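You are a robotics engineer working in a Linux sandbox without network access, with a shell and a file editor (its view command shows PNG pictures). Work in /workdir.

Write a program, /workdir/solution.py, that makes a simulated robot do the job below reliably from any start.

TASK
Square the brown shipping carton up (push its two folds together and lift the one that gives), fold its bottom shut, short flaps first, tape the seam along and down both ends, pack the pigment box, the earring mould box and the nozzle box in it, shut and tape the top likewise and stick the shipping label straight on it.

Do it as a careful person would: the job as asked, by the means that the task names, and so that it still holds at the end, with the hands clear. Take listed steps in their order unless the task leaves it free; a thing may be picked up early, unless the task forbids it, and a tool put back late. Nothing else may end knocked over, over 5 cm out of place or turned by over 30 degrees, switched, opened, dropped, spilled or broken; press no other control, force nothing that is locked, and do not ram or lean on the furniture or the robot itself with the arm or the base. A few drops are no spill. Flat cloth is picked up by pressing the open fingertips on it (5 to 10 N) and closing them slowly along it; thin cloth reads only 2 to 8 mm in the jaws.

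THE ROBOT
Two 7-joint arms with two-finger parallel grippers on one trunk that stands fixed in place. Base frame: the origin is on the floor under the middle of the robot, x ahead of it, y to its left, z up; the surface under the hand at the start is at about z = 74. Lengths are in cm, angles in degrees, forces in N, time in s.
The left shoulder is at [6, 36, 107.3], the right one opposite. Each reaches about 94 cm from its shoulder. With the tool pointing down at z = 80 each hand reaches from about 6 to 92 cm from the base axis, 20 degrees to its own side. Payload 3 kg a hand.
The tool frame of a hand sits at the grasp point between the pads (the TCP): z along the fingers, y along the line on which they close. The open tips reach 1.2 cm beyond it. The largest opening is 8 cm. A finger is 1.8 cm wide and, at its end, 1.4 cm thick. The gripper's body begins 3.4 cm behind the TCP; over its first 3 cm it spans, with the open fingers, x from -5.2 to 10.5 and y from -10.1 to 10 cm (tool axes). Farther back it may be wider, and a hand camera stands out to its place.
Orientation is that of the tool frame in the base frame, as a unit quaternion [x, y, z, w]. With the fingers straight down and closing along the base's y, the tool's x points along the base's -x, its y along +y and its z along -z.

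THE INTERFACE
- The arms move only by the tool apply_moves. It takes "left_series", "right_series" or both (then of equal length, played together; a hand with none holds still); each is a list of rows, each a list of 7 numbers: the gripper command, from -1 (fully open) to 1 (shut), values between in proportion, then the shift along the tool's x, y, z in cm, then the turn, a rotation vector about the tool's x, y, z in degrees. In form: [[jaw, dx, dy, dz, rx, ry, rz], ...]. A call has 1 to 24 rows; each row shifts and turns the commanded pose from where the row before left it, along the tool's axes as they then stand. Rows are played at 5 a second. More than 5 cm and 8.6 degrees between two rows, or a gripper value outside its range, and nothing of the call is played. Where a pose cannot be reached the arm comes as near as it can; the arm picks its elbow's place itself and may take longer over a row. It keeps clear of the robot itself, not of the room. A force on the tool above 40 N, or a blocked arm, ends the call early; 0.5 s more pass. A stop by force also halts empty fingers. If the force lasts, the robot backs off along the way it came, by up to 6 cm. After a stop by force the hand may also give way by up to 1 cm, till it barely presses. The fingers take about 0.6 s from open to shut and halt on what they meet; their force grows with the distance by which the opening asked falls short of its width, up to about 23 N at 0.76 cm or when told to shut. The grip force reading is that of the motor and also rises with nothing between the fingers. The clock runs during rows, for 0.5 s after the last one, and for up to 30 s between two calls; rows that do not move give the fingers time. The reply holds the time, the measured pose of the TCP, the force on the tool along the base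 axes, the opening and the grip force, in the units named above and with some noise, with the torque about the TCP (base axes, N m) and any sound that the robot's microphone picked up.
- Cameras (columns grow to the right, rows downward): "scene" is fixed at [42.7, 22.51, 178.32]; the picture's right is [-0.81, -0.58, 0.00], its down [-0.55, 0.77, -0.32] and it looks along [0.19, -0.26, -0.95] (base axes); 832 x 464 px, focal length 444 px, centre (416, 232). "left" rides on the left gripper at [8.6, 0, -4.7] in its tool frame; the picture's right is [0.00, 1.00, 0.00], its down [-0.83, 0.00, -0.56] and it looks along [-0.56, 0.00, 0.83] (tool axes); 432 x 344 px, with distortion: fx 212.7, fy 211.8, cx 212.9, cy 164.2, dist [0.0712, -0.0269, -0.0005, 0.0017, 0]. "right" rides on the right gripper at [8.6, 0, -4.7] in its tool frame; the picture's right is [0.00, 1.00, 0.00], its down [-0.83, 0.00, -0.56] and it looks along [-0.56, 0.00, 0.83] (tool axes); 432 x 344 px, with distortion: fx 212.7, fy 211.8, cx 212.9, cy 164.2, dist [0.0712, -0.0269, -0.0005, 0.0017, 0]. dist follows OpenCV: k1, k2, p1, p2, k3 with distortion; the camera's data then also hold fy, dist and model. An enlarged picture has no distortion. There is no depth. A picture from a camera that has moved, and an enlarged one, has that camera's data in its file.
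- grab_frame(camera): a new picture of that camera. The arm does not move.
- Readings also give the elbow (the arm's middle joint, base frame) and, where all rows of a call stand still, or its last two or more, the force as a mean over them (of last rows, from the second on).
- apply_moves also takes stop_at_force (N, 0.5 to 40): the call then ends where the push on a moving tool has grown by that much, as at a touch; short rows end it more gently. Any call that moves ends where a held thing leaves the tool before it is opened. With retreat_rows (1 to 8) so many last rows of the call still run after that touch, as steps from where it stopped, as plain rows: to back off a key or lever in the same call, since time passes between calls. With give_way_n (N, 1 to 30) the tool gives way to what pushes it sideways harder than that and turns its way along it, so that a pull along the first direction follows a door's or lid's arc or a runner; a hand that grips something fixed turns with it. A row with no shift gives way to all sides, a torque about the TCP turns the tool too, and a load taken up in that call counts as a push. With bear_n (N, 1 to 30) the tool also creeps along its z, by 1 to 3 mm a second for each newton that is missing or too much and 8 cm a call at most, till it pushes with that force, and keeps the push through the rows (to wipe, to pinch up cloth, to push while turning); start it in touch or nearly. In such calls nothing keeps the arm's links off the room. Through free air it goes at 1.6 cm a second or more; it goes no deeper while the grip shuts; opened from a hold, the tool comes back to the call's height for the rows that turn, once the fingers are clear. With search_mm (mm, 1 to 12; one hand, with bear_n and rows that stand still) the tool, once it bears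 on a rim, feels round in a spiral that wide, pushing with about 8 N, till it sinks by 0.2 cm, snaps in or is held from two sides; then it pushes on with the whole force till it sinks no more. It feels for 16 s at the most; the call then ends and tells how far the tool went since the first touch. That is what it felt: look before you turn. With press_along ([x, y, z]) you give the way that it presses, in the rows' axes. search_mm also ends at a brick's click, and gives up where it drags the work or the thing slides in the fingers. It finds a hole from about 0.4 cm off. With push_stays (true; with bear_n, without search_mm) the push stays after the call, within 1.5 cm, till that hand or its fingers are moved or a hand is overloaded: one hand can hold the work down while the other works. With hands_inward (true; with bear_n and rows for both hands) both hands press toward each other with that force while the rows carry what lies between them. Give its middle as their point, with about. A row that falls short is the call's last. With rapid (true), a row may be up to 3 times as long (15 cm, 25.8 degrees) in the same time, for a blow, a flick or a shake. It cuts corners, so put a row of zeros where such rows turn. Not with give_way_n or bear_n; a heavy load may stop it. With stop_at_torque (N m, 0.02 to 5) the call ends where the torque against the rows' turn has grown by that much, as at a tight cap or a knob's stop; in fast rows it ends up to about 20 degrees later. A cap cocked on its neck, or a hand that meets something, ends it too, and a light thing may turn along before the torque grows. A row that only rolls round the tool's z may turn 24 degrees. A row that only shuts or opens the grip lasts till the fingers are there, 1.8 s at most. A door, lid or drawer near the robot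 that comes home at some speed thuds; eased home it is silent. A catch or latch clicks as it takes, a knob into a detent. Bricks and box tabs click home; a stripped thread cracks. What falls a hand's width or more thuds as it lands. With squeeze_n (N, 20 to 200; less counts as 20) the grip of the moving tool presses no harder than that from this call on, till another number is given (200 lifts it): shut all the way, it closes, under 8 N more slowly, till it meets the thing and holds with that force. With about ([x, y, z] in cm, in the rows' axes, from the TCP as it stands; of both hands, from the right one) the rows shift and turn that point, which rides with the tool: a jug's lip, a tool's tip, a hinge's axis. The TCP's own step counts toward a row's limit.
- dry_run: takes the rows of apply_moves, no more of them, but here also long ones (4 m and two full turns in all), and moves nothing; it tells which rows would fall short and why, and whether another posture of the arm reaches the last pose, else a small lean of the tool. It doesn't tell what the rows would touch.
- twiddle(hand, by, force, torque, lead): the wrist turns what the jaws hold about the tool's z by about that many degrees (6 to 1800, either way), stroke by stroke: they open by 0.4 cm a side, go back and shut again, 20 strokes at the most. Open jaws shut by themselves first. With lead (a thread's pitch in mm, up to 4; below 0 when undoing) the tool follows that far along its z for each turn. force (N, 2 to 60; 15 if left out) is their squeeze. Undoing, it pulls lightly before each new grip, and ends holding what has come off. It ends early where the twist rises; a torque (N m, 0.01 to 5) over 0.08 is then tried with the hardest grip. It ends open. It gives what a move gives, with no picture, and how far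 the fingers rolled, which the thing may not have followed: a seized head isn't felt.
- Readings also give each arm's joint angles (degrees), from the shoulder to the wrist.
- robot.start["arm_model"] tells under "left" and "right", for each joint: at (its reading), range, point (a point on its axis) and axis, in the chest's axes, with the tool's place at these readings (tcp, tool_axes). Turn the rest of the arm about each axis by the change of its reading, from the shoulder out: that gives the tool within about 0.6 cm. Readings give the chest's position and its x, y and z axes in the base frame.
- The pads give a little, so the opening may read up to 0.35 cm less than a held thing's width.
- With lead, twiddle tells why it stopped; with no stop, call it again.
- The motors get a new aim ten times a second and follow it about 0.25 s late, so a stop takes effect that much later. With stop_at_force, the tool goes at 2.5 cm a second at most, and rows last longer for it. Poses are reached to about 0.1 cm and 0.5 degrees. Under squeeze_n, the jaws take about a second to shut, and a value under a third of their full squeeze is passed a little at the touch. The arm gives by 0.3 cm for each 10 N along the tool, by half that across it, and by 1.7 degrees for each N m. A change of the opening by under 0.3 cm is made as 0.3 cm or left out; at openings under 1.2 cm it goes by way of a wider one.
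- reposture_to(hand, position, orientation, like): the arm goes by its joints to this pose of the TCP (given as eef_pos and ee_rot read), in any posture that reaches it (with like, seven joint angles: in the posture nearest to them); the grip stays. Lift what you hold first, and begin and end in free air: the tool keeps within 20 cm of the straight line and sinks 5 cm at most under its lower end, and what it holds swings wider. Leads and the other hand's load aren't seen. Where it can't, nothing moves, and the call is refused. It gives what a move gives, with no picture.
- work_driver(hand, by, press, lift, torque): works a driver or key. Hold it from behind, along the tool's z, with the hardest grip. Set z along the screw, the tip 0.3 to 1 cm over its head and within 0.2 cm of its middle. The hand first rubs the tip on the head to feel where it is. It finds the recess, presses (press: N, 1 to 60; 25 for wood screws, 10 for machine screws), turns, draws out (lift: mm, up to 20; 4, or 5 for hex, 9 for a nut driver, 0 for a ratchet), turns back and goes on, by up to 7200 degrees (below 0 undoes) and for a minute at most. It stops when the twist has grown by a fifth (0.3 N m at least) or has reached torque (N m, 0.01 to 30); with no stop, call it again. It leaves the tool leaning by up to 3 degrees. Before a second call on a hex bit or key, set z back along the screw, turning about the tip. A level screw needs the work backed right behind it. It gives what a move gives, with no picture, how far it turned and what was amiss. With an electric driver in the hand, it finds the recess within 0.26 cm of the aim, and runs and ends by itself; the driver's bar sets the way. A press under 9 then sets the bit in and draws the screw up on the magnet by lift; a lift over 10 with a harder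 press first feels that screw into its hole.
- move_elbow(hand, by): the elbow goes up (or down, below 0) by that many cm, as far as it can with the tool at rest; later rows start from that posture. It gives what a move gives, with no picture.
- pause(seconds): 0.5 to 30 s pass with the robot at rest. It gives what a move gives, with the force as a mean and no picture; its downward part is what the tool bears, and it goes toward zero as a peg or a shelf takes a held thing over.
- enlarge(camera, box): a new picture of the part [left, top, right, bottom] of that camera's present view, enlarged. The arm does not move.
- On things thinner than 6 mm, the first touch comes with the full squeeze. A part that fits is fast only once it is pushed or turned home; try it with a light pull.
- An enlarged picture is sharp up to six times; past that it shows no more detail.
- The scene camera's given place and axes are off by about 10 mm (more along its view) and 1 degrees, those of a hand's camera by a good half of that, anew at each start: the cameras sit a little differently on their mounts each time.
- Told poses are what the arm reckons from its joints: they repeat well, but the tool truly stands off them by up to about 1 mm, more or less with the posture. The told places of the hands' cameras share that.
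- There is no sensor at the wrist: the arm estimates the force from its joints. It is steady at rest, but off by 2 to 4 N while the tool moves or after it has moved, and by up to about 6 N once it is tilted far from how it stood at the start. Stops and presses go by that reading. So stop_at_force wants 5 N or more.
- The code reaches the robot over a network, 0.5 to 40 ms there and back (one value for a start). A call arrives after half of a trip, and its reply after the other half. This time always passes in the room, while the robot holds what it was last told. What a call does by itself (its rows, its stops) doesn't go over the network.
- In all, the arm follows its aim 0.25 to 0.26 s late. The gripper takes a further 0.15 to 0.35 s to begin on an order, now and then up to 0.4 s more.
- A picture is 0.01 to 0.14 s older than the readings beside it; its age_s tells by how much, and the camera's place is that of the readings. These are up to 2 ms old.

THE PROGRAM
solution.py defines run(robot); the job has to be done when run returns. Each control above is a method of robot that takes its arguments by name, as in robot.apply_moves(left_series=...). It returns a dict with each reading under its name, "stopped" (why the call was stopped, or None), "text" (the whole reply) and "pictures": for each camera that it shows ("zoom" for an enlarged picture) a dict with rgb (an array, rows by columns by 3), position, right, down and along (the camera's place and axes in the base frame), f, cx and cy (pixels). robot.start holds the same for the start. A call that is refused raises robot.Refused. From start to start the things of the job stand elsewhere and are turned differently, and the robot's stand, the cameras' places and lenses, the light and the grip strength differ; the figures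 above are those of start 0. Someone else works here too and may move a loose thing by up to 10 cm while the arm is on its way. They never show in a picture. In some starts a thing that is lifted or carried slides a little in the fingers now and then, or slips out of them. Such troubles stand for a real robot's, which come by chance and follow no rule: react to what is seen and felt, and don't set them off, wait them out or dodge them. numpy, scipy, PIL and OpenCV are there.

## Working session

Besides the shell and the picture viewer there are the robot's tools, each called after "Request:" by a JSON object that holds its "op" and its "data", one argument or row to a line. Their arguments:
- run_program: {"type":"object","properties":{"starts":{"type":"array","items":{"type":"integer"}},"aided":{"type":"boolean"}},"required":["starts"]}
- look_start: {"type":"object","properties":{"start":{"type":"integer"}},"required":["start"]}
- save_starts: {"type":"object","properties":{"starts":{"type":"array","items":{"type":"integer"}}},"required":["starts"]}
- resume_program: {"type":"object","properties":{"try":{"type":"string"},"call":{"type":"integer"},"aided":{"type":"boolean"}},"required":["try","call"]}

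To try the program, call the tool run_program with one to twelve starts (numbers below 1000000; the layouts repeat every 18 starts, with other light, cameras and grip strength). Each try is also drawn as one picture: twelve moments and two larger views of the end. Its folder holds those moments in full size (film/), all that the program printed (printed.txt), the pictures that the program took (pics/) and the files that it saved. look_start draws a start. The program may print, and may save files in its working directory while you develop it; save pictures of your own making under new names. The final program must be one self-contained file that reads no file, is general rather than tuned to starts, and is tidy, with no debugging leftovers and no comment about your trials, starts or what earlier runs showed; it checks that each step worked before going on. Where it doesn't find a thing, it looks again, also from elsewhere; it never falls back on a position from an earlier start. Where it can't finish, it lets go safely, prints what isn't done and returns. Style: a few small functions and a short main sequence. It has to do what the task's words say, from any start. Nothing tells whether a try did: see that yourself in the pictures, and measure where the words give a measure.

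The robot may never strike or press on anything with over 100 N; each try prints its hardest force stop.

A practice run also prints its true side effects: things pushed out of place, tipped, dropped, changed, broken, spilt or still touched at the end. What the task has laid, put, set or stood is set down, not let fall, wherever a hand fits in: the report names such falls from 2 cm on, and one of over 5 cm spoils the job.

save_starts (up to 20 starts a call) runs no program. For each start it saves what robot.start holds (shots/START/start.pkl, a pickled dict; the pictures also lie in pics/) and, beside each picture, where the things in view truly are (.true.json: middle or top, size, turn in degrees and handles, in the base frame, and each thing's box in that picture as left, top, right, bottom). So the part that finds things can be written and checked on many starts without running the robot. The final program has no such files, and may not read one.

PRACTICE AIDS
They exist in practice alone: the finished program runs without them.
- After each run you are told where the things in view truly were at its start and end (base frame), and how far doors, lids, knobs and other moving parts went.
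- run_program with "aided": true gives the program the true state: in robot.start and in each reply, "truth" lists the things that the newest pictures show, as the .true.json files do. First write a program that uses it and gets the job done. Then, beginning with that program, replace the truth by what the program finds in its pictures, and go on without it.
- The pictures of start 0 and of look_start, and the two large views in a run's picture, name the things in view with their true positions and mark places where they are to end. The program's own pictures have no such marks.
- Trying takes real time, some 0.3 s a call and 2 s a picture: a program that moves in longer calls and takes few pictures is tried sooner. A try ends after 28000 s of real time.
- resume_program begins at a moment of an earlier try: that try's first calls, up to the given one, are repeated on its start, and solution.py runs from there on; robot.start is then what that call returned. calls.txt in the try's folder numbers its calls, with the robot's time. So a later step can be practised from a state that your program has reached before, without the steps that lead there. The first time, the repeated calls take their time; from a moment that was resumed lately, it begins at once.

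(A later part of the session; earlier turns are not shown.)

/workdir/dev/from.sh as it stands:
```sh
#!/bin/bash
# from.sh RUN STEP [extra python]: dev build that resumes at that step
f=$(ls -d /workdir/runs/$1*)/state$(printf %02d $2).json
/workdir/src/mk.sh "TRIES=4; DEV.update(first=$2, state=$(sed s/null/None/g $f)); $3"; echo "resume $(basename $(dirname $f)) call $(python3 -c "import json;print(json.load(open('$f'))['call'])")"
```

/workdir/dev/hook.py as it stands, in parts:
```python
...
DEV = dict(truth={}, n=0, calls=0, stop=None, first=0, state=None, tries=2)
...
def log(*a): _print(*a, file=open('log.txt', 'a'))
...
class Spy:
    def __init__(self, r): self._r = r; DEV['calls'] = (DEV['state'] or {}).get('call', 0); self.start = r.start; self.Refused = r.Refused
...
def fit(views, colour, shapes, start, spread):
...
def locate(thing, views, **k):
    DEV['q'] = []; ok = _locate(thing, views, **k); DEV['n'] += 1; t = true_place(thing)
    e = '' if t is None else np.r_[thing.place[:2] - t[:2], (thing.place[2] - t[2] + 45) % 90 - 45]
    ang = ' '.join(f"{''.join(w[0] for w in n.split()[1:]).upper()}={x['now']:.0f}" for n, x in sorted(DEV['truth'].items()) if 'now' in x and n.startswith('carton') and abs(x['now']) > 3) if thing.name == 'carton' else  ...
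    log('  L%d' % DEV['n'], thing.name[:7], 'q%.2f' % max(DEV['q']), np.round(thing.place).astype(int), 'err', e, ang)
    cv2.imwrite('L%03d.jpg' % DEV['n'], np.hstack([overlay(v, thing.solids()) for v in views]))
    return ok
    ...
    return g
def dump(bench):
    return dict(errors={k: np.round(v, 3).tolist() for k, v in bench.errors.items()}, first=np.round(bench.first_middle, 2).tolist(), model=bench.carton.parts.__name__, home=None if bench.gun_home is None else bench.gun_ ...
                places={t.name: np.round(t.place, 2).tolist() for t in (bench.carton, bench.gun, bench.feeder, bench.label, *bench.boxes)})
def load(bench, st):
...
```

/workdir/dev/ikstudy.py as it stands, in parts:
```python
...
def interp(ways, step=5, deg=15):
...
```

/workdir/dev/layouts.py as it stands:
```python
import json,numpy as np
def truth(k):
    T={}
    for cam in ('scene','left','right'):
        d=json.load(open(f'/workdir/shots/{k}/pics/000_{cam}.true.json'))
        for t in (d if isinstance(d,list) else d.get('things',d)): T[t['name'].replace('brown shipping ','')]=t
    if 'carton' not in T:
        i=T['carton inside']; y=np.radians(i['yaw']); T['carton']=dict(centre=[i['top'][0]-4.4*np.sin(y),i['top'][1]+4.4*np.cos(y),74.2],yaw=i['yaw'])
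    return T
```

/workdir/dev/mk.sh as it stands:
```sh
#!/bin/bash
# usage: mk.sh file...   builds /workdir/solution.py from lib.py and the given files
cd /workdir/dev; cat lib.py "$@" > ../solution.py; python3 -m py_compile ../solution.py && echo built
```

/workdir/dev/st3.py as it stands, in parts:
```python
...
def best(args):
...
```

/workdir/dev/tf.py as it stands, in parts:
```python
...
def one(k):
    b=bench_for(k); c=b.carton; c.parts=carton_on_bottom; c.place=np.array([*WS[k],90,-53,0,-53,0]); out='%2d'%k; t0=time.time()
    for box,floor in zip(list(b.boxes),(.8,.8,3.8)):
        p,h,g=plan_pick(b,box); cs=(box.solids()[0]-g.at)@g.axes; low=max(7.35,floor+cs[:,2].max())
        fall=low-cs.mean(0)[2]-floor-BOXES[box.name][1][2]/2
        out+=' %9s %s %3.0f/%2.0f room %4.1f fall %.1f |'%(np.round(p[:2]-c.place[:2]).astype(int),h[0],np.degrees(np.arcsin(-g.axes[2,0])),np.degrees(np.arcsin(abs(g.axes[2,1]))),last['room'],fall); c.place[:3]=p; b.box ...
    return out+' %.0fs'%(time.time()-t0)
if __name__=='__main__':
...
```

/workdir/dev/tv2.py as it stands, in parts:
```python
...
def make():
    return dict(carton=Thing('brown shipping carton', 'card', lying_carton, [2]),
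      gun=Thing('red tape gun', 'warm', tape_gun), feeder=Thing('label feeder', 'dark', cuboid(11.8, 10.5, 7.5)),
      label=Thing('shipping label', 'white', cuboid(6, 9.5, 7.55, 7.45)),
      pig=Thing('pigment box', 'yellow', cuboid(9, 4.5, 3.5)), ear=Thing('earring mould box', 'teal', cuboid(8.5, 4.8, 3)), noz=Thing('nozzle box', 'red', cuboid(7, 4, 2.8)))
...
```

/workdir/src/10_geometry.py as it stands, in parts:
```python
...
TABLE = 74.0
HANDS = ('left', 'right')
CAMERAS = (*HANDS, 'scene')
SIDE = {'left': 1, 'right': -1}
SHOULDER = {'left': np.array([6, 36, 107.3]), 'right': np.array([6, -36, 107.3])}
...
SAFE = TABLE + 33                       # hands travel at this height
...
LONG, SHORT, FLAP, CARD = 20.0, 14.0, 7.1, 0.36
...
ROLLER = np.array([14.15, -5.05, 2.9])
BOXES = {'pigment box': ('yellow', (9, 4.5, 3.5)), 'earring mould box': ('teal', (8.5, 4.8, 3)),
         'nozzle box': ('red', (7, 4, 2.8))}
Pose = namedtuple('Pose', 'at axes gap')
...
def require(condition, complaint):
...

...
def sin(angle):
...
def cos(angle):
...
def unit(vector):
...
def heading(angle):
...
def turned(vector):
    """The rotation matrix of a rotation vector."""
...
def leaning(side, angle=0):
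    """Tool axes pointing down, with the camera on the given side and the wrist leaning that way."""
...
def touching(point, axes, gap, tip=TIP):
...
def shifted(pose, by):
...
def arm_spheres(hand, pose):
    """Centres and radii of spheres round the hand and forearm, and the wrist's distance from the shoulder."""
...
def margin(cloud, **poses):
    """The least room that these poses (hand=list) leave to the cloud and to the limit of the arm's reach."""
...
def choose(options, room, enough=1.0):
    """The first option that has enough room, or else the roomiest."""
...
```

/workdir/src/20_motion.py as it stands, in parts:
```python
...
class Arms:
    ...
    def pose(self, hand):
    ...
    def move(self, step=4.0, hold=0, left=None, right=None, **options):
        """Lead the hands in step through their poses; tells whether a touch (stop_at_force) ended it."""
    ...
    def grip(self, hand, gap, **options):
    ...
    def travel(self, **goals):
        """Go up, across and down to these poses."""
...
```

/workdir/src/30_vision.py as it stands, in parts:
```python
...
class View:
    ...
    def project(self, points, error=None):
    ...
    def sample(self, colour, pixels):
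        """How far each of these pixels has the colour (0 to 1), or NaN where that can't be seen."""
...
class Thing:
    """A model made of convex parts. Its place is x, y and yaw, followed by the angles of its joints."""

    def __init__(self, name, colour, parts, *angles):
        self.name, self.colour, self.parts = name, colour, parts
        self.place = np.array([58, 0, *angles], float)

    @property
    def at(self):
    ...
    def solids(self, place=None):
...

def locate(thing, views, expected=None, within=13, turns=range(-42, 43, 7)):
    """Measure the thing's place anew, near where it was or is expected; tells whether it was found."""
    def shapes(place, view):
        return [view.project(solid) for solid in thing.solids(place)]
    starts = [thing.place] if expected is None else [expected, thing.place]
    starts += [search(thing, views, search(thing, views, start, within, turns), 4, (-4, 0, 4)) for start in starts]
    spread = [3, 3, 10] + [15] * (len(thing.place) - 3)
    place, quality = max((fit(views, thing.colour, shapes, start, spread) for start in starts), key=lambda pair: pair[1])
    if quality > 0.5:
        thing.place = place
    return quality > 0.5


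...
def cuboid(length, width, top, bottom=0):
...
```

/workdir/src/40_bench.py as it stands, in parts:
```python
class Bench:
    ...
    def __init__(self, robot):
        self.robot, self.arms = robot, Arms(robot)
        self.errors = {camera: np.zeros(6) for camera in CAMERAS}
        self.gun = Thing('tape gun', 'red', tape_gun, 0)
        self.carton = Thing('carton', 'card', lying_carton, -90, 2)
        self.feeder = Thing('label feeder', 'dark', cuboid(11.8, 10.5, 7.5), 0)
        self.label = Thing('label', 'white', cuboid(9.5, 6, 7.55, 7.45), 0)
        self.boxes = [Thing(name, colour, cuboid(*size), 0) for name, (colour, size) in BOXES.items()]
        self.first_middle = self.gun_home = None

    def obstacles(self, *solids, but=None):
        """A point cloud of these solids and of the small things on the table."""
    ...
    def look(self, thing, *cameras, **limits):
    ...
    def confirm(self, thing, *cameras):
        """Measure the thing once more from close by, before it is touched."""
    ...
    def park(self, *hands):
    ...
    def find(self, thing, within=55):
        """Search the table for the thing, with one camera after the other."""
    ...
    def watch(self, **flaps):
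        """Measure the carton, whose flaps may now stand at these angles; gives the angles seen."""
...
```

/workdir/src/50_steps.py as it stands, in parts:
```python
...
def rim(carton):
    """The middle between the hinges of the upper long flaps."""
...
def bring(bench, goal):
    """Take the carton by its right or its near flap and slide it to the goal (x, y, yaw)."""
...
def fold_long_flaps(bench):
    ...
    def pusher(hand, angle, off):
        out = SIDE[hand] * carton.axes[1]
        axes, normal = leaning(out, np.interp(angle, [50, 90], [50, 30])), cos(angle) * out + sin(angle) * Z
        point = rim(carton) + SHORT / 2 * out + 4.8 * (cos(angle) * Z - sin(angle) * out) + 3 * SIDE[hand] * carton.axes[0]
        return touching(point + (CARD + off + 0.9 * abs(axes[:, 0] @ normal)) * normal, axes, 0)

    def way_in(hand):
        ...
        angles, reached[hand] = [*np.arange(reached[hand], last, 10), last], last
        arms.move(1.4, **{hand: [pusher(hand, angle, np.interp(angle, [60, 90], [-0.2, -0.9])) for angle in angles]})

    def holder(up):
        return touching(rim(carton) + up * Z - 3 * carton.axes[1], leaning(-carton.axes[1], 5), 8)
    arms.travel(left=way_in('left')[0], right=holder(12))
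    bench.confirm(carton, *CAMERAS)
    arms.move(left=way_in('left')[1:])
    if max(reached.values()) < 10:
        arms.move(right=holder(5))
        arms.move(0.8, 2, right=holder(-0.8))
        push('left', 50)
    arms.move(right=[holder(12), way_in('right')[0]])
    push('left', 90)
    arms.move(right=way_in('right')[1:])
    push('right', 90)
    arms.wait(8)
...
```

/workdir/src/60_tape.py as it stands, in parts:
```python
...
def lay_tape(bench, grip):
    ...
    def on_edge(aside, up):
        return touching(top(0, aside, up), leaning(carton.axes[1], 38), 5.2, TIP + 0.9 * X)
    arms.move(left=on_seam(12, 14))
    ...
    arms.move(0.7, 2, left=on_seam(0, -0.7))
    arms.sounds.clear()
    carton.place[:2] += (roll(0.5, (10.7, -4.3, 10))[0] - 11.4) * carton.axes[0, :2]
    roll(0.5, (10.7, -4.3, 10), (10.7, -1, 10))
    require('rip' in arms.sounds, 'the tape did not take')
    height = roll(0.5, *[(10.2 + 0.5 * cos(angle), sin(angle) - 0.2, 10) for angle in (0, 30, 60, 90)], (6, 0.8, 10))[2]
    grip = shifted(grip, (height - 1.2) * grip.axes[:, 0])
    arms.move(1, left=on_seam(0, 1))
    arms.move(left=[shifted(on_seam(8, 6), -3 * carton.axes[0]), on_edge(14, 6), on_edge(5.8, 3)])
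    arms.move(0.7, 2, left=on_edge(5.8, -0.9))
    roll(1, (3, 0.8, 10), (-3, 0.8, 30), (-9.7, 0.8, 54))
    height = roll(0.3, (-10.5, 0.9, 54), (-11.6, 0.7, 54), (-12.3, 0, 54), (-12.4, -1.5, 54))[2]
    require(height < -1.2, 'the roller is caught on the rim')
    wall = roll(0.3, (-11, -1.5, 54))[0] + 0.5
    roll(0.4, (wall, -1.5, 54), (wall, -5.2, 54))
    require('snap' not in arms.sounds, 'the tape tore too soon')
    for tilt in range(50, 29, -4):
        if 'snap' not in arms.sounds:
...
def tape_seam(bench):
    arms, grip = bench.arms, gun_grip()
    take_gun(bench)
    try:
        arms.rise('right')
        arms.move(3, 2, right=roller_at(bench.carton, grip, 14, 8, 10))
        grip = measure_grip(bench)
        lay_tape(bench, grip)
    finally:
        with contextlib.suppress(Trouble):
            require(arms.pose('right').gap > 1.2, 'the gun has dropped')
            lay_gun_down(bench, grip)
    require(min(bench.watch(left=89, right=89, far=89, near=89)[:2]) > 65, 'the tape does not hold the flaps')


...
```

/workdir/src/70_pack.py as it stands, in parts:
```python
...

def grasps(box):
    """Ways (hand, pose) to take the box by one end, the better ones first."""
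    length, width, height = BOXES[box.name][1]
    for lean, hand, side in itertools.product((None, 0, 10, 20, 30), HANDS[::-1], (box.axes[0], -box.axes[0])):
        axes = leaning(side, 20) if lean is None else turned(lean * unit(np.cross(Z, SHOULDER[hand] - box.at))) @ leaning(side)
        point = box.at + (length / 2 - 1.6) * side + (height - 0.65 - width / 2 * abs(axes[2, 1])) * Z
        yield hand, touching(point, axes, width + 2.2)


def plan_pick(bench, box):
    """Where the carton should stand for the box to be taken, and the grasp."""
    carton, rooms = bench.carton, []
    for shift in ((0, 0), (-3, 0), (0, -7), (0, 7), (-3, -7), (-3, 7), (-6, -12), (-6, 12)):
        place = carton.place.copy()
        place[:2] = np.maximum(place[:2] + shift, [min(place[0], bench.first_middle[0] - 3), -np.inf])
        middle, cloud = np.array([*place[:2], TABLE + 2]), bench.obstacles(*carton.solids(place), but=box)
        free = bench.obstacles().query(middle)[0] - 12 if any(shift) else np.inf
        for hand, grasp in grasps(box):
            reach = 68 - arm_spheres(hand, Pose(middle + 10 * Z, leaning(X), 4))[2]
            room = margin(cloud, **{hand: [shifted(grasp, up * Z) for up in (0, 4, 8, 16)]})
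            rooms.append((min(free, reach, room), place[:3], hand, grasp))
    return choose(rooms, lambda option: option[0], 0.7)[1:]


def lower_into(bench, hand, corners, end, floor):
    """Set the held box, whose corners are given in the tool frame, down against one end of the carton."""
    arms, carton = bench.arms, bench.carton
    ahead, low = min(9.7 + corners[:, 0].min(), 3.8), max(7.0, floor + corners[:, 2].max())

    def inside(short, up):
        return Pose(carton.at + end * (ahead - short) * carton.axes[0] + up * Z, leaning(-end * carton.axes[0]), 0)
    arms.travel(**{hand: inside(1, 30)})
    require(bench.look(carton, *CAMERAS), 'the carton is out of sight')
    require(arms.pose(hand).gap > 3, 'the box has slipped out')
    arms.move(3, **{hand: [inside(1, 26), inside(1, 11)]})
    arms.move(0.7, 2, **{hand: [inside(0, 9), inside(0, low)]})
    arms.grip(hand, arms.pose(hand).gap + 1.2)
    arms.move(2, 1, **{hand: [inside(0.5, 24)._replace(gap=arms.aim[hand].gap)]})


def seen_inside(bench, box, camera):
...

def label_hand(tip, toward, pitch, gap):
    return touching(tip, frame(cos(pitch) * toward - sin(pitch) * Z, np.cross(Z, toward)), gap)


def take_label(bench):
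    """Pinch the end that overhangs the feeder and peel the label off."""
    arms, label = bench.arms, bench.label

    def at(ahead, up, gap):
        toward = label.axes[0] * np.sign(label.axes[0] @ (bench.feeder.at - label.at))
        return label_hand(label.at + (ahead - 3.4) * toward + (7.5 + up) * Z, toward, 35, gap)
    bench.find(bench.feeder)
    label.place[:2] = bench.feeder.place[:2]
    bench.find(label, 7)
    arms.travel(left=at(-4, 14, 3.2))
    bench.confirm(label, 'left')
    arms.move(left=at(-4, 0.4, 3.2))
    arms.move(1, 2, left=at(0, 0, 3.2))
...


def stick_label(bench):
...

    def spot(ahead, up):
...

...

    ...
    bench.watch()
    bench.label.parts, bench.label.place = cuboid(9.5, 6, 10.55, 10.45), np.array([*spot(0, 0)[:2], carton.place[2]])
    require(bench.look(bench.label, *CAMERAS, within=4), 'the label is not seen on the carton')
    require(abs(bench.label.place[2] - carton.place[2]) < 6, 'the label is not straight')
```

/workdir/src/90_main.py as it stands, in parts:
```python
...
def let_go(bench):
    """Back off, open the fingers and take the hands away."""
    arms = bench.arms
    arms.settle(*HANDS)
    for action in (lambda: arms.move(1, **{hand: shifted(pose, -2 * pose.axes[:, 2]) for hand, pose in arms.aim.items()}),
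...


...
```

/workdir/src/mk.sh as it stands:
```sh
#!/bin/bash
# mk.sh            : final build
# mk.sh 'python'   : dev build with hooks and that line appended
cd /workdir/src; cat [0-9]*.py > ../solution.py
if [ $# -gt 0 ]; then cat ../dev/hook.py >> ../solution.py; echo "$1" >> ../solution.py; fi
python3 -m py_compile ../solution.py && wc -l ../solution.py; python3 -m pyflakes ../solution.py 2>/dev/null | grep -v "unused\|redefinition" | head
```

```bash
cd /workdir && python3 - <<'E'
def sub(p,a,b):
    s=open(p).read(); assert s.count(a)==1,(p,a,s.count(a)); open(p,'w').write(s.replace(a,b))
p='src/50_steps.py'
sub(p,"""        out = SIDE[hand] * carton.axes[1]
        axes, normal = leaning(out, np.interp(angle, [50, 90], [50, 30])), cos(angle) * out + sin(angle) * Z
        point = rim(carton) + SHORT / 2 * out + 4.8 * (cos(angle) * Z - sin(angle) * out) + 3 * SIDE[hand] * carton.axes[0]
        return touching(point + (CARD + off + 0.9 * abs(axes[:, 0] @ normal)) * normal, axes, 0)
""","""        out, (ahead, side, lean) = SIDE[hand] * carton.axes[1], (5, 55, 45) if hand == 'left' else (-3, -90, 50)
        axes = leaning(heading(carton.place[2] + side), np.interp(angle, [50, 90], [lean, 30]))
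        normal = cos(angle) * out + sin(angle) * Z
        point = rim(carton) + SHORT / 2 * out + 4.8 * (cos(angle) * Z - sin(angle) * out) + ahead * carton.axes[0]
        return touching(point + (CARD + off + abs(normal @ axes) @ [0.9, 1.2, 0]) * normal, axes, 0)
""")
sub(p,"if max(reached.values()) < 10:","if reached['right'] < 10 and reached['left'] < 38:")
p='src/60_tape.py'
sub(p,"leaning(carton.axes[1], 38), 5.2","leaning(carton.axes[1], 30), 5.2")
sub(p,"on_edge(5.8, 3)]","on_edge(6.5, 3)]")
sub(p,"on_edge(5.8, -0.9)","on_edge(6.5, -0.8)")
p='src/20_motion.py'
sub(p,"""        with contextlib.suppress(Trouble):
            self.travel(**goals)
        for hand""","""        for _ in range(8):
            with contextlib.suppress(Trouble):
                self.travel(**goals)
            if all(self.pose(hand).at[2] > SAFE - 10 for hand in goals):
                break
        for hand""")
p='src/30_vision.py'
sub(p,"""        self.name, self.colour, self.parts = name, colour, parts
""","""        self.name, self.colour, self.parts, self.other_ways = name, colour, parts, []
""")
sub(p,'''def locate(thing, views, expected=None, within=13, turns=range(-42, 43, 7)):
    """Measure the thing's place anew, near where it was or is expected; tells whether it was found."""
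    def shapes''','''def best_fit(thing, views, expected=None, within=13, turns=range(-42, 43, 7)):
    """The thing's place, near where it was or is expected, and the part of its outline that fits there."""
    def shapes''')
sub(p,"""    place, quality = max((fit(views, thing.colour, shapes, start, spread) for start in starts), key=lambda pair: pair[1])
    if quality > 0.5:
        thing.place = place
    return quality > 0.5
""",'''    return max((fit(views, thing.colour, shapes, start, spread) for start in starts), key=lambda pair: pair[1])


def locate(thing, views, **limits):
    """Measure the thing anew, which may have come to lie another way; tells whether it was found."""
    fits = {thing.parts: best_fit(thing, views, **limits)}
    if fits[thing.parts][1] < 0.7:
        fits.update({parts: best_fit(Thing('', thing.colour, parts, thing.place), views, **limits) for parts in thing.other_ways})
    parts = max(fits, key=lambda parts: fits[parts][1] + 0.1 * (parts is thing.parts))
    if fits[parts][1] > 0.5:
        thing.parts, thing.place = parts, fits[parts][0]
    return fits[parts][1] > 0.5
''')
sub(p,"""    def __init__(self, name, colour, parts, *angles):
        self.name, self.colour, self.parts, self.other_ways = name, colour, parts, []
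        self.place = np.array([58, 0, *angles], float)
""","""    def __init__(self, name, colour, parts, place=(58, 0, 0), other_ways=()):
        self.name, self.colour, self.parts, self.place = name, colour, parts, np.array(place, float)
        self.other_ways = [parts, *other_ways] if other_ways else []
""")
p='src/40_bench.py'
sub(p,"""tape_gun, 0)""","tape_gun)")
sub(p,"lying_carton, -90, 2)","lying_carton, (58, 0, -90, 2))")
sub(p,"cuboid(11.8, 10.5, 7.5), 0)","cuboid(11.8, 10.5, 7.5))")
sub(p,"""        self.label = Thing('label', 'white', cuboid(9.5, 6, 7.55, 7.45), 0)
        self.boxes = [Thing(name, colour, cuboid(*size), 0) for name, (colour, size) in BOXES.items()]
""","""        self.boxes = [Thing(name, colour, cuboid(length, width, height), other_ways=[cuboid(length, height, width)])
                      for name, (colour, (length, width, height)) in BOXES.items()]
""")
p='src/70_pack.py'
s=open(p).read(); a=s.index('def grasps'); b=s.index('def label_hand')
s=s[:a]+'''def grasps(box):
    """Ways (hand, pose) to take the box by one end; leaning over that end lets the other one hang low."""
    length, width, height = np.ptp(box.parts()[0], axis=0)
    for hand, side in itertools.product(HANDS[::-1], (box.axes[0], -box.axes[0])):
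        toward_shoulder = unit(np.cross(Z, SHOULDER[hand] - box.at))
        for axes in [leaning(side, 25), leaning(side, 15)] + [turned(lean * toward_shoulder) @ leaning(side) for lean in (0, 10, 20, 30)]:
            point = box.at + (length / 2 - 1.6) * side + (height - 0.65 - width / 2 * abs(axes[2, 1])) * Z
            yield hand, touching(point, axes, width + 2.2)


def in_hand(box, grasp):
    return (box.solids()[0] - grasp.at) @ grasp.axes


def plan_pick(bench, box, floor, shifts):
    """Where the carton should stand for the box to be taken, and the grasp that sets it down best."""
    carton, options = bench.carton, []
    for shift in shifts:
        place = carton.place.copy()
        place[:2] = np.maximum(place[:2] + shift, [min(place[0], bench.first_middle[0] - 3), -np.inf])
        middle, cloud = np.array([*place[:2], TABLE + 2]), bench.obstacles(*carton.solids(place), but=box)
        free = bench.obstacles().query(middle)[0] - 12 if any(shift) else np.inf
        for hand, grasp in grasps(box):
            reach = 68 - arm_spheres(hand, Pose(middle + 10 * Z, leaning(X), 4))[2]
            room = margin(cloud, **{hand: [shifted(grasp, up * Z) for up in (0, 4, 8, 16)]})
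            sinks = DEEPEST + 0.35 - floor - in_hand(box, grasp)[:, 2].mean() - box.parts()[0][:, 2].mean()
            options.append((max(int(sinks), 1), min(free, reach, room), place[:3], hand, grasp))
    return choose(sorted(options, key=lambda option: option[0]), lambda option: option[1], 0.7)[2:]


def take_box(bench, box, floor):
    """Move the carton out of the way if need be and grip the box; gives the hand and the box's corners in it."""
    arms = bench.arms
    bench.find(box)
    bring(bench, plan_pick(bench, box, floor, [(0, 0), (-3, 0), (0, -7), (0, 7), (-3, -7), (-3, 7), (-6, -12), (-6, 12)])[0])
    hand, grasp = plan_pick(bench, box, floor, [(0, 0)])[1:]
    bench.park(*set(HANDS) - {hand})
    arms.travel(**{hand: shifted(grasp, 11 * Z)})
    bench.confirm(box, hand)
    grasp = min((pose for _, pose in grasps(box)), key=lambda pose: np.linalg.norm(pose.axes - grasp.axes))
    arms.move(**{hand: [shifted(grasp, 8 * Z), shifted(grasp, 2 * Z)]})
    arms.move(1, 1, **{hand: grasp})
    require(arms.grip(hand, 0, squeeze_n=20) > 2, f'the {box.name} is not in the fingers')
    return hand, in_hand(box, grasp)


def lower_into(bench, hand, corners, end, floor):
    """Set the held box, whose corners are given in the tool frame, down against one end of the carton."""
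    arms, carton = bench.arms, bench.carton
    ahead, low = min(9.7 + corners[:, 0].min(), 3.8), max(DEEPEST, floor + corners[:, 2].max())

    def inside(short, up):
        return Pose(carton.at + end * (ahead - short) * carton.axes[0] + up * Z, leaning(-end * carton.axes[0]), 0)
    arms.travel(**{hand: inside(1, 30)})
    bench.look(carton, *CAMERAS)
    require(arms.pose(hand).gap > 2, 'the box has slipped out')
    arms.move(3, **{hand: [inside(1, 26), inside(1, 11)]})
    arms.move(0.7, 2, **{hand: [inside(0, 9), inside(0, low)]})
    arms.grip(hand, arms.pose(hand).gap + 1.2)
    arms.move(2, 1, **{hand: [inside(0.5, 24)._replace(gap=arms.aim[hand].gap)]})


def seen_inside(bench, box, camera):
    view, carton = bench.view(camera, box), bench.carton
    floor = carton.at + np.mgrid[-9:10, -6:7, 4:5].T[0] @ carton.axes
    return np.nansum(view.sample(box.colour, view.project(floor))) > 8


def pack(bench, name, end, floor):
    """Put the box at the near (-1) or far (1) end of the carton, on something that high."""
    box = next(box for box in bench.boxes if box.name == name)
    bench.park(*HANDS)
    if not seen_inside(bench, box, 'scene'):
        hand, corners = take_box(bench, box, floor)
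        lower_into(bench, hand, corners, end, floor)
        require(seen_inside(bench, box, hand), f'the {name} is not seen in the carton')
    bench.watch()
    bench.boxes.remove(box)


'''+s[b:]
s=s.replace("""    arms, label = bench.arms, bench.label
""","""    arms = bench.arms
""").replace("""    label.place[:2] = bench.feeder.place[:2]
""","""    label = Thing('label', 'white', cuboid(*LABEL, 7.55, 7.45), bench.feeder.place)
""").replace("""    bench.label.parts, bench.label.place = cuboid(9.5, 6, 10.55, 10.45), np.array([*spot(0, 0)[:2], carton.place[2]])
    require(bench.look(bench.label, *CAMERAS, within=4), 'the label is not seen on the carton')
    require(abs(bench.label.place[2] - carton.place[2]) < 6, 'the label is not straight')""","""    label = Thing('label', 'white', cuboid(*LABEL, 10.55, 10.45), [*spot(0, 0)[:2], carton.place[2]])
    require(bench.look(label, *CAMERAS, within=4), 'the label is not seen on the carton')
    require(abs(label.place[2] - carton.place[2]) < 6, 'the label is not straight')""").replace("""    require(bench.look(carton, *CAMERAS), 'the carton is out of sight')
    arms.move(left=giver""","""    bench.look(carton, *CAMERAS)
    arms.move(left=giver""")
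open(p,'w').write(s)
p='src/10_geometry.py'
sub(p,"BOXES = {","""DEEPEST = 7.0                           # a hand's TCP gets no nearer than this to the table inside the carton
LABEL = (9.5, 6)
BOXES = {""")
p='dev/hook.py'; s=open(p).read(); s=s.replace("bench.label, ","")
s=s.replace("def dump(bench):","""_seen = seen_inside
def seen_inside(bench, box, camera):
    ns = np.nansum; got = []
    np.nansum = lambda a: got.append(ns(a)) or got[-1]
    try: r = _seen(bench, box, camera)
    finally: np.nansum = ns
    log('  inside', box.name[:7], camera, '%.1f' % got[-1]); return r
def dump(bench):""")
s=s.replace("""for n, x in sorted(DEV['truth'].items()) if 'now' in x and n.startswith('carton') and abs(x['now']) > 3) if""","""for n, x in sorted(DEV['truth'].items()) if 'now' in x and n.startswith('carton') and abs(x['now']) > 3 and abs(x['now'] - 90) > 2.5) if""")
open(p,'w').write(s)
sub('dev/tf.py',"plan_pick(b,box)","plan_pick(b,box,floor,[(0, 0), (-3, 0), (0, -7), (0, 7), (-3, -7), (-3, 7), (-6, -12), (-6, 12)])")
E
src/mk.sh && python3 dev/tf.py
```

```text
1149 ../solution.pymultiprocessing.pool.RemoteTraceback: 
"""
Traceback (most recent call last):
  File "/workdir/dev/tf.py", line 7, in one
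    b=bench_for(k); c=b.carton; c.parts=carton_on_bottom; c.place=np.array([*WS[k],90,-53,0,-53,0]); out='%2d'%k; t0=time.time()
                                                                                                                     ^^^^
NameError: name 'time' is not defined. Did you forget to import 'time'?
"""

The above exception was the direct cause of the following exception:

Traceback (most recent call last):
  File "/workdir/dev/tf.py", line 14, in <module>
    for o in Pool(4).map(one,range(18)): print(o)
             ~~~~~~~~~~~^^^^^^^^^^^^^^^
NameError: name 'time' is not defined
```

```bash
cd /workdir && sed -i 's/^import sys; sys.path.insert(0, .\/workdir.)/import sys, time; sys.path.insert(0, "\/workdir")/' dev/tp.py && python3 dev/tf.py; dev/from.sh 071 18
```

```text
 0 [ -1 -12] r  15/ 0 room  1.2 fall 1.8 |     [0 0] r  25/ 0 room  1.6 fall 2.0 |     [0 0] r  25/ 0 room  3.3 fall 1.3 | 3s
 1     [0 0] r  25/ 0 room  1.4 fall 1.7 |     [0 0] r  25/ 0 room  2.5 fall 2.0 |     [0 0] r  25/ 0 room  2.0 fall 1.3 | 2s
 2   [-3  0] r  25/ 0 room  1.9 fall 1.7 |     [0 0] r  25/ 0 room  3.5 fall 2.0 |   [-3  0] r  15/ 0 room  1.1 fall 0.9 | 3s
 3     [0 0] r  25/ 0 room  0.8 fall 1.7 | [  0 -12] r  15/ 0 room  2.5 fall 2.3 |     [0 0] r   4/ 9 room  1.5 fall 0.5 | 3s
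 4     [0 0] r  15/ 0 room  1.2 fall 1.8 |     [0 7] r  25/ 0 room  5.1 fall 2.0 |   [ 0 -7] l -16/12 room  1.2 fall 1.3 | 3s
 5     [0 7] r  25/ 0 room  1.1 fall 1.7 |     [0 0] r  25/ 0 room  1.1 fall 2.0 |     [0 7] r  15/ 0 room -0.1 fall 0.9 | 3s
 6 [  0 -12] r   5/29 room -1.0 fall 3.3 |   [ 0 12] r  15/ 0 room  2.9 fall 2.3 |   [ 0 12] r   0/20 room  0.9 fall 0.9 | 3s
 7     [0 7] r  25/ 0 room  3.6 fall 1.7 |   [-3  0] l  -4/ 9 room  1.1 fall 3.6 |   [-3  0] r  -0/ 0 room  1.5 fall 0.2 | 3s
 8 [ -5 -12] r  15/ 0 room  0.9 fall 1.8 | [  0 -12] r   9/ 3 room  1.8 fall 2.7 |     [0 0] r  -7/ 7 room  3.2 fall 0.7 | 3s
 9     [0 0] r  -0/ 0 room  3.9 fall 2.5 |   [-3 -7] l  25/ 0 room  2.3 fall 2.0 |     [0 0] r  15/ 0 room  1.0 fall 0.9 | 3s
10     [0 0] r  25/ 0 room  4.8 fall 1.7 | [  0 -12] r  25/ 0 room  1.9 fall 2.0 |     [0 0] r  -0/ 0 room  1.1 fall 0.2 | 3s
11     [0 0] r  25/ 0 room  2.0 fall 1.7 |     [0 0] r  25/ 0 room  4.1 fall 2.0 |     [0 0] l -20/ 1 room  0.9 fall 1.1 | 2s
12   [-3  0] l  15/ 0 room  0.9 fall 1.8 |   [-3  0] r  25/ 0 room  2.0 fall 2.0 |     [0 0] r -10/ 2 room  1.0 fall 0.7 | 3s
13     [0 0] r  25/ 0 room  1.6 fall 1.7 |     [0 0] r  25/ 0 room  5.7 fall 2.0 |   [ 0 -7] r  15/ 0 room  1.6 fall 0.9 | 2s
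14   [-1  0] r  15/ 0 room  1.4 fall 1.8 |     [0 7] r  25/ 0 room  4.5 fall 2.0 |   [ 0 -7] r  25/ 0 room  1.0 fall 1.3 | 3s
15 [ -6 -12] l  25/ 0 room  2.3 fall 1.7 |     [0 0] r  25/ 0 room  1.0 fall 2.0 |     [0 0] r  -0/10 room  3.2 fall 0.6 | 2s
16   [ 0 -7] r  15/ 0 room  2.7 fall 1.8 |     [0 7] r  25/ 0 room  2.0 fall 2.0 |     [0 0] r  25/ 0 room  0.9 fall 1.3 | 1s
17     [0 0] l  15/ 0 room  2.0 fall 1.8 |     [0 0] r  25/ 0 room  3.4 fall 2.0 |     [0 0] r  15/ 0 room  1.4 fall 0.9 | 1s
1249 ../solution.py
resume 071_start4 call 432
```

```bash
cd /workdir && python3 - <<'E'
p='src/70_pack.py'
s=open(p).read(); a=s.index('def plan_pick'); b=s.index('def take_box')
s=s[:a]+'''def plan_pick(bench, box, floor, spots=()):
    """Where the carton should stand for the box to be taken (here or on one of the spots), and the best grasp."""
    carton, things, options = bench.carton, bench.obstacles(), []
    for spot in sorted([carton.at, *spots], key=lambda spot: np.linalg.norm(spot - carton.at)):
        place = np.r_[spot[:2], carton.place[2:]]
        cloud = bench.obstacles(*carton.solids(place), but=box)
        free = things.query(np.linspace(carton.at, spot, 5)[1:] + 2 * Z)[0].min() - 12 if any(spot - carton.at) else np.inf
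        for hand, grasp in grasps(box):
            reach = 68 - max(arm_spheres(arm, Pose(spot + 12 * Z, leaning(X), 4))[2] for arm in (hand, 'right'))
            room = margin(cloud, **{hand: [shifted(grasp, up * Z) for up in (0, 4, 8, 16)]})
            sinks = DEEPEST + 0.35 - floor - in_hand(box, grasp)[:, 2].mean() - box.parts()[0][:, 2].mean()
            options.append((max(round(sinks), 2), min(free, reach, room), place[:3], hand, grasp))
    return choose(sorted(options, key=lambda option: option[0]), lambda option: option[1], 0.7)[2:]


'''+s[b:]
s=s.replace("""    bring(bench, plan_pick(bench, box, floor, [(0, 0), (-3, 0), (0, -7), (0, 7), (-3, -7), (-3, 7), (-6, -12), (-6, 12)])[0])
    hand, grasp = plan_pick(bench, box, floor, [(0, 0)])[1:]
""","""    spots = [bench.first_middle + [dx, dy, 0] for dx in (-3, 1) for dy in range(-20, 21, 5)]
    bring(bench, plan_pick(bench, box, floor, spots)[0])
    hand, grasp = plan_pick(bench, box, floor)[1:]
""")
open(p,'w').write(s)
s=open('dev/tf.py').read().replace("[(0, 0), (-3, 0), (0, -7), (0, 7), (-3, -7), (-3, 7), (-6, -12), (-6, 12)]","[b.first_middle + [dx, dy, 0] for dx in (-3, 1) for dy in range(-20, 21, 5)]").replace("return out+","return out+' end %s F %s'%(np.round(c.place[:2]).astype(int),np.round(b.first_middle[:2]).astype(int))+")
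open('dev/tf.py','w').write(s)
E
src/mk.sh; python3 dev/tf.py; dev/from.sh 071 18
```

```text
1149 ../solution.py
 0 [ -1 -12] r  15/ 0 room  1.2 fall 1.8 |     [0 0] r  25/ 0 room  1.6 fall 2.0 |     [0 0] r  25/ 0 room  3.3 fall 1.3 | end [ 58 -29] F [61 -9] 6s
 1     [0 0] r  25/ 0 room  1.4 fall 1.7 |     [0 0] r  25/ 0 room  2.5 fall 2.0 |     [0 0] r  25/ 0 room  2.0 fall 1.3 | end [ 44 -22] F [ 38 -24] 6s
 2   [-4  0] r  25/ 0 room  2.2 fall 1.7 |     [0 0] r  25/ 0 room  4.0 fall 2.0 |   [-4  0] r  25/ 0 room  1.4 fall 1.3 | end [ 49 -14] F [ 52 -14] 6s
 3     [0 0] r  25/ 0 room  0.8 fall 1.7 | [  0 -10] r  15/ 0 room  1.8 fall 2.3 |     [0 0] r   4/ 9 room  1.5 fall 0.5 | end [ 61 -40] F [ 64 -30] 7s
 4     [0 0] r  15/ 0 room  1.2 fall 1.8 |     [0 0] r  15/ 0 room  2.4 fall 2.3 |     [0 0] l -16/12 room  1.2 fall 1.3 | end [ 59 -16] F [ 60 -22] 6s
 5     [0 9] r  25/ 0 room  1.1 fall 1.7 |     [0 0] r  25/ 0 room  1.1 fall 2.0 | [  0 -20] r  25/ 0 room  1.2 fall 1.3 | end [ 60 -28] F [ 63 -23] 6s
 6 [  0 -16] r   5/29 room -0.8 fall 3.3 |   [ 0 15] r  15/ 0 room  1.9 fall 2.3 |   [ 0 10] r  -0/20 room  1.2 fall 0.9 | end [ 63 -16] F [ 66 -31] 7s
 7   [-6  2] r  25/ 0 room  1.7 fall 1.7 |     [0 0] r   5/ 9 room  0.9 fall 3.2 |     [0 0] r  -5/ 9 room  1.2 fall 0.7 | end [ 53 -13] F [ 56 -13] 6s
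 8 [ -1 -10] r  15/ 0 room  0.9 fall 1.8 |   [-4 10] r  15/ 0 room  0.7 fall 2.3 |     [0 0] r  -7/ 7 room  0.9 fall 0.7 | end [ 54 -20] F [ 57 -20] 5s
 9 [  1 -18] r  15/ 0 room  1.4 fall 1.8 |     [0 0] r  25/ 0 room  1.6 fall 2.0 |     [0 0] r  15/ 0 room  1.0 fall 0.9 | end [ 57 -32] F [ 56 -22] 6s
10     [0 0] r  25/ 0 room  4.8 fall 1.7 |     [0 0] r  15/ 0 room  2.1 fall 2.3 |     [0 0] r  -0/ 0 room  1.1 fall 0.2 | end [ 53 -36] F [ 56 -36] 6s
11     [0 0] r  25/ 0 room  2.0 fall 1.7 |     [0 0] r  25/ 0 room  4.1 fall 2.0 |     [0 0] l -20/ 1 room  0.9 fall 1.1 | end [ 58 -16] F [ 56 -18] 5s
12   [-4 -2] r  15/ 0 room  0.8 fall 1.8 |     [0 0] r  25/ 0 room  0.8 fall 2.0 |     [0 0] r -10/ 2 room  1.0 fall 0.7 | end [ 53 -18] F [ 52 -18] 6s
13     [0 0] r  25/ 0 room  1.6 fall 1.7 |     [0 0] r  25/ 0 room  5.7 fall 2.0 |   [ 0 -3] r  -0/ 0 room  1.8 fall 0.2 | end [ 54 -22] F [ 57 -27] 6s
14   [-1 -2] r  15/ 0 room  1.2 fall 1.8 |     [0 5] r  25/ 0 room  1.1 fall 2.0 |   [ 0 -5] r  25/ 0 room  1.0 fall 1.3 | end [ 58 -28] F [ 61 -28] 5s
15   [-6 -8] l  15/ 0 room  1.7 fall 1.8 |     [0 0] r  25/ 0 room  4.1 fall 2.0 |     [0 0] r  -0/10 room  3.2 fall 0.6 | end [ 48 -20] F [ 51 -10] 5s
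16   [-1 -4] r  15/ 0 room  1.3 fall 1.8 |     [0 0] r  15/ 0 room  2.0 fall 2.3 |     [0 0] r  25/ 0 room  2.5 fall 1.3 | end [ 56 -27] F [ 59 -27] 3s
17     [0 0] l  15/ 0 room  2.0 fall 1.8 |     [0 0] r  25/ 0 room  3.4 fall 2.0 |     [0 0] r  15/ 0 room  1.4 fall 0.9 | end [ 50 -12] F [45 -4] 3s
1249 ../solution.py
resume 071_start4 call 432
```

Request:
{"op": "resume_program", "data": {
  "try": "071_start4",
  "call": 432,
  "aided": true
}}

```text
start 4: the program ran to its end; ended at 1083 s after 159 calls; force stops 1, the hardest at 40 N; side effects: po pigments was dropped, not set down; pigment box was let fall 26 cm into its place; earring mould box was let fall 2 cm into its place; picture: runs/072_start4/film.png
truly, at the start (base frame, cm): brown shipping carton middle [58.5, -15.3, 74.2], turned -77.0 degrees; pigment box middle [83.0, -12.2, 75.7], turned 79.0 degrees; brown shipping carton inside top [54.2, -16.3, 81.3], turned -77.0 degrees; earring mould box middle [85.4, -32.0, 75.5], turned -9.0 degrees; nozzle box middle [79.3, -2.0, 75.4], turned -169.0 degrees; shipping label middle [66.6, 38.1, 81.5], turned -64.0 degrees; brown shipping carton back bottom flap middle [53.1, -30.8, 75.1], turned to 0.0 degrees (shut 90.0, open 0.0); brown shipping carton back wall middle [61.6, -29.0, 75.1], turned to 178.0 degrees (shut 90.0, open 0.0); brown shipping carton back top flap middle [70.0, -27.1, 75.1], turned to 0.0 degrees (shut 90.0, open 0.0); brown shipping carton front bottom flap middle [50.1, -17.2, 74.2], turned to 0.0 degrees (shut 90.0, open 0.0); brown shipping carton left bottom flap middle [49.8, -14.2, 74.8], turned to 0.0 degrees (shut 90.0, open 0.0); brown shipping carton left wall middle [57.9, -12.4,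 74.8], turned to 2.0 degrees (shut 90.0, open 0.0); red tape gun middle [68.0, 17.7, 76.9], turned -4.0 degrees; brown shipping carton front top flap middle [67.0, -13.4, 74.2], turned to 0.0 degrees (shut 90.0, open 0.0); brown shipping carton left top flap middle [65.9, -10.6, 74.8], turned to 0.0 degrees (shut 90.0, open 0.0); label feeder middle [69.8, 39.6, 77.7], turned -64.0 degrees
truly, at the end (base frame, cm): brown shipping carton middle [57.8, -11.5, 79.2], turned 14.0 degrees; shipping label middle [66.6, 38.1, 81.5], turned -64.0 degrees
truly, parts that move: brown shipping carton back bottom flap turns from 90 (shut) to 0 (open) degrees: 0 at the start, 0 to 90.4 on the way, 90 at the end; brown shipping carton back wall turns from 90 (shut) to 0 (open) degrees: 178 at the start, 91 to 178 on the way, 91 at the end; brown shipping carton back top flap turns from 90 (shut) to 0 (open) degrees: 0 at the start, -94.7 to 90.3 on the way, 90.3 at the end; brown shipping carton front bottom flap turns from 90 (shut) to 0 (open) degrees: 0 at the start, 0 to 90.3 on the way, 90 at the end; brown shipping carton left bottom flap turns from 90 (shut) to 0 (open) degrees: 0 at the start, 0 to 90 on the way, 89.7 at the end; brown shipping carton left wall turns from 90 (shut) to 0 (open) degrees: 2 at the start, 2 to 89 on the way, 89 at the end; brown shipping carton front top flap turns from 90 (shut) to 0 (open) degrees: 0 at the start, -95.7 to 90.3 on the way, 90.3 at the end; brown shipping carton left top flap turns from 90 (shut) to 0 (open) degrees: 0 at the start, -0.1 to 108.9 on the way, 90 at the end
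Trying to tape the top: the tape tore too soon
Trying to tape the top: the tape tore too soon
Trying to tape the top: a move was stopped: stopped in row 9 (right hand): the held thing left the tool; the commanded pose is now the measured one
Trying to tape the top: a hand could not get where it had to
FAILED tape the top
```

```bash
cd /workdir && cut -c1-230 runs/072_start4/log.txt | awk '!/L[0-9]+ tape gu/' | head -90
```

```text
== 18 fold the long top flaps call 432 t 757
  L1 carton q0.83 [ 60 -18  20  91 -51  65 -53  64] err [ 0.15 -0.15  0.12] BTF=-53 FTF=-54 LTF=63 RTF=65
   . 439 fold_long_flaps:820 r[-1  0  5]
   . 440 push:811 l[0 5 2]
   . 441 fold_long_flaps:822 l[2 2 5]
   . 442 push:811 l[-1 -2 12]
   . 443 fold_long_flaps:824 l[-1 -2 12]
   . 444 push:811 l[-1  4 14] r[-1 -3 11]
  L2 carton q0.95 [ 59 -19  14  91  53  76  53  82] err [ 0.14 -0.1  -0.46] BTF=50 FTF=50
== 19 tape the top call 453 t 795
   . 463 grip:225 r[-3 -2  5]
   . 464 rise:232 r[-1  1 -5]
  L5 grip q0.69 roller [-17.45  -3.28   5.5 ] true [-17.36  -3.32   5.48]
     roller 470 [14.11 -0.03  8.06] F [-1.7 -0.2 -4.9]
  L6 carton q0.94 [ 60 -19  13  92  52  76  50  82] err [ 0.26 -0.02 -0.92] BTF=50 FTF=50
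     roller 473 [13.6   0.05 -4.34] F [-1.7 -0.1 -6.9]
     roller 474 [13.6   0.07 -4.32] F [-1.8  0.2 -5.1]
     roller 475 [13.59  0.08 -4.3 ] F [-0.8  0.4 -5.7]
     roller 476 [11.37 -0.04 -4.22] F [ 3.9  2.4 -5.1]
     roller 477 [11.4  -0.08 -0.93] F [ 3.3  1.1 -5.7]
     roller 478 [6.07 0.06 1.07] F [3.  0.1 4. ]
     roller 479 [6.06 0.03 1.07] F [2.8 0.3 5. ]
     roller 480 [6.   0.02 1.07] F [-1.   2.   3.5]
     roller 481 [6.01 0.05 1.07] F [-1.1  1.3  3. ]
   . 482 lay_tape:929  heard: rip, rip, rip, rip
     roller 482 [-6.04  0.18  1.02] F [0.2 0.5 3.4]
     roller 483 [-9.53  0.22  1.01] F [-0.7 -0.2 -0.3]
     roller 484 [-12.37   0.2   -1.55] F [-1.1 -0.5 -3.7]
     roller 485 [-11.59   0.33  -1.92] F [-13.6  -0.4  -2.1]
   . 486 lay_tape:933  heard: rip, rip, snap, rip
     roller 486 [-11.58   0.34  -5.54] F [-8.6  0.5 -1.7]
   . 487 lay_gun_down:872  heard: snap, rip
   . 488 rise:232 r[-2  0 -5]
   . 489 travel:237 r[-2  1 -6]
   . 490 reposture:243 r[-1  0 -6]
   . 491 lay_gun_down:874  heard: snap
Trying to tape the top: the tape tore too soon
  L7 carton q0.94 [ 60 -19  14  91  79  84  69  83] err [ 0.15 -0.11 -0.36] 
   . 514 rise:232 r[-1  0 -6]
  L10 grip q0.70 roller [-17.4   -3.28   5.5 ] true [-17.34  -3.27   5.59]
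     roller 520 [13.9  -0.05  8.2 ] F [-1.5  0.2 -5.2]
  L11 carton q0.90 [ 60 -18  13  92  92  86  83  83] err [ 0.24 -0.03 -0.97] 
     roller 523 [13.41 -0.02 -4.21] F [-1.2 -0.  -4.5]
     roller 524 [13.43  0.02 -4.28] F [-0.6  1.1 -4. ]
     roller 525 [13.4   0.03 -4.26] F [-0.6  1.  -4.1]
     roller 526 [11.48  0.   -4.23] F [ 5.9  0.6 -5.4]
     roller 527 [11.34 -0.04 -1.  ] F [ 4.8 -1.2 -5.9]
     roller 528 [6.09 0.05 1.1 ] F [0.4 1.6 2.6]
     roller 529 [6.07 0.04 1.1 ] F [0.6 1.1 3.8]
     roller 530 [6.04 0.02 1.1 ] F [-1.2 -0.6  4.6]
     roller 531 [6.02 0.04 1.1 ] F [-0.7 -1.3  4.3]
   . 532 lay_tape:929  heard: rip, rip, rip, rip
     roller 532 [-6.03  0.18  0.97] F [ 1.4 -0.8  2.2]
     roller 533 [-9.39  0.25  0.96] F [ 0.1 -0.2  1.7]
     roller 534 [-12.28   0.3   -1.65] F [-1.6 -0.6 -3.5]
     roller 535 [-11.55   0.42  -2.02] F [-11.7  -0.9  -2.3]
   . 536 lay_tape:933  heard: rip, snap, rip
     roller 536 [-11.54   0.53  -5.69] F [-10.5  -0.   -1. ]
   . 537 lay_gun_down:872  heard: snap, rip
   . 538 rise:232 r[-1 -1 -6]
   . 539 travel:237 r[-1 -1 -6]
   . 540 reposture:243 r[ 0  0 -5]
   . 541 lay_gun_down:874  heard: snap
Trying to tape the top: the tape tore too soon
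  L12 carton q0.95 [ 60 -18  14  91  84  85  82  83] err [ 0.23 -0.   -0.12] 
   . 565 tape_seam:947  heard: thud stopped in row 9 (right hand): the held thing left the tool; the commanded pose is now the measured one
Trying to tape the top: a move was stopped: stopped in row 9 (right hand): the held thing left the tool; the commanded pose is now the measured one
  L15 carton q0.96 [ 60 -19  14  91  82  85  82  83] err [ 0.26 -0.04 -0.02] 
   . 586 travel:237 l[10 21 -5] r[-11 -22   6] right hand out of reach, approached as far as the arm can: row 18 (row 18: the arm would meet the other arm; short by 3.7 cm and 2.0 degrees)
Trying to tape the top: a hand could not get where it had to
   . 587 <lambda>:1110 l[ 7 22 -7] r[ -6 -24   7]
   . 588 rise:232  stopped in row 2 (right hand): the force on the tool passed its limit at 40 N (the readings are from after the stop) (hand on the other arm); the commanded pose is now the measured one
FAILED tape the top
```

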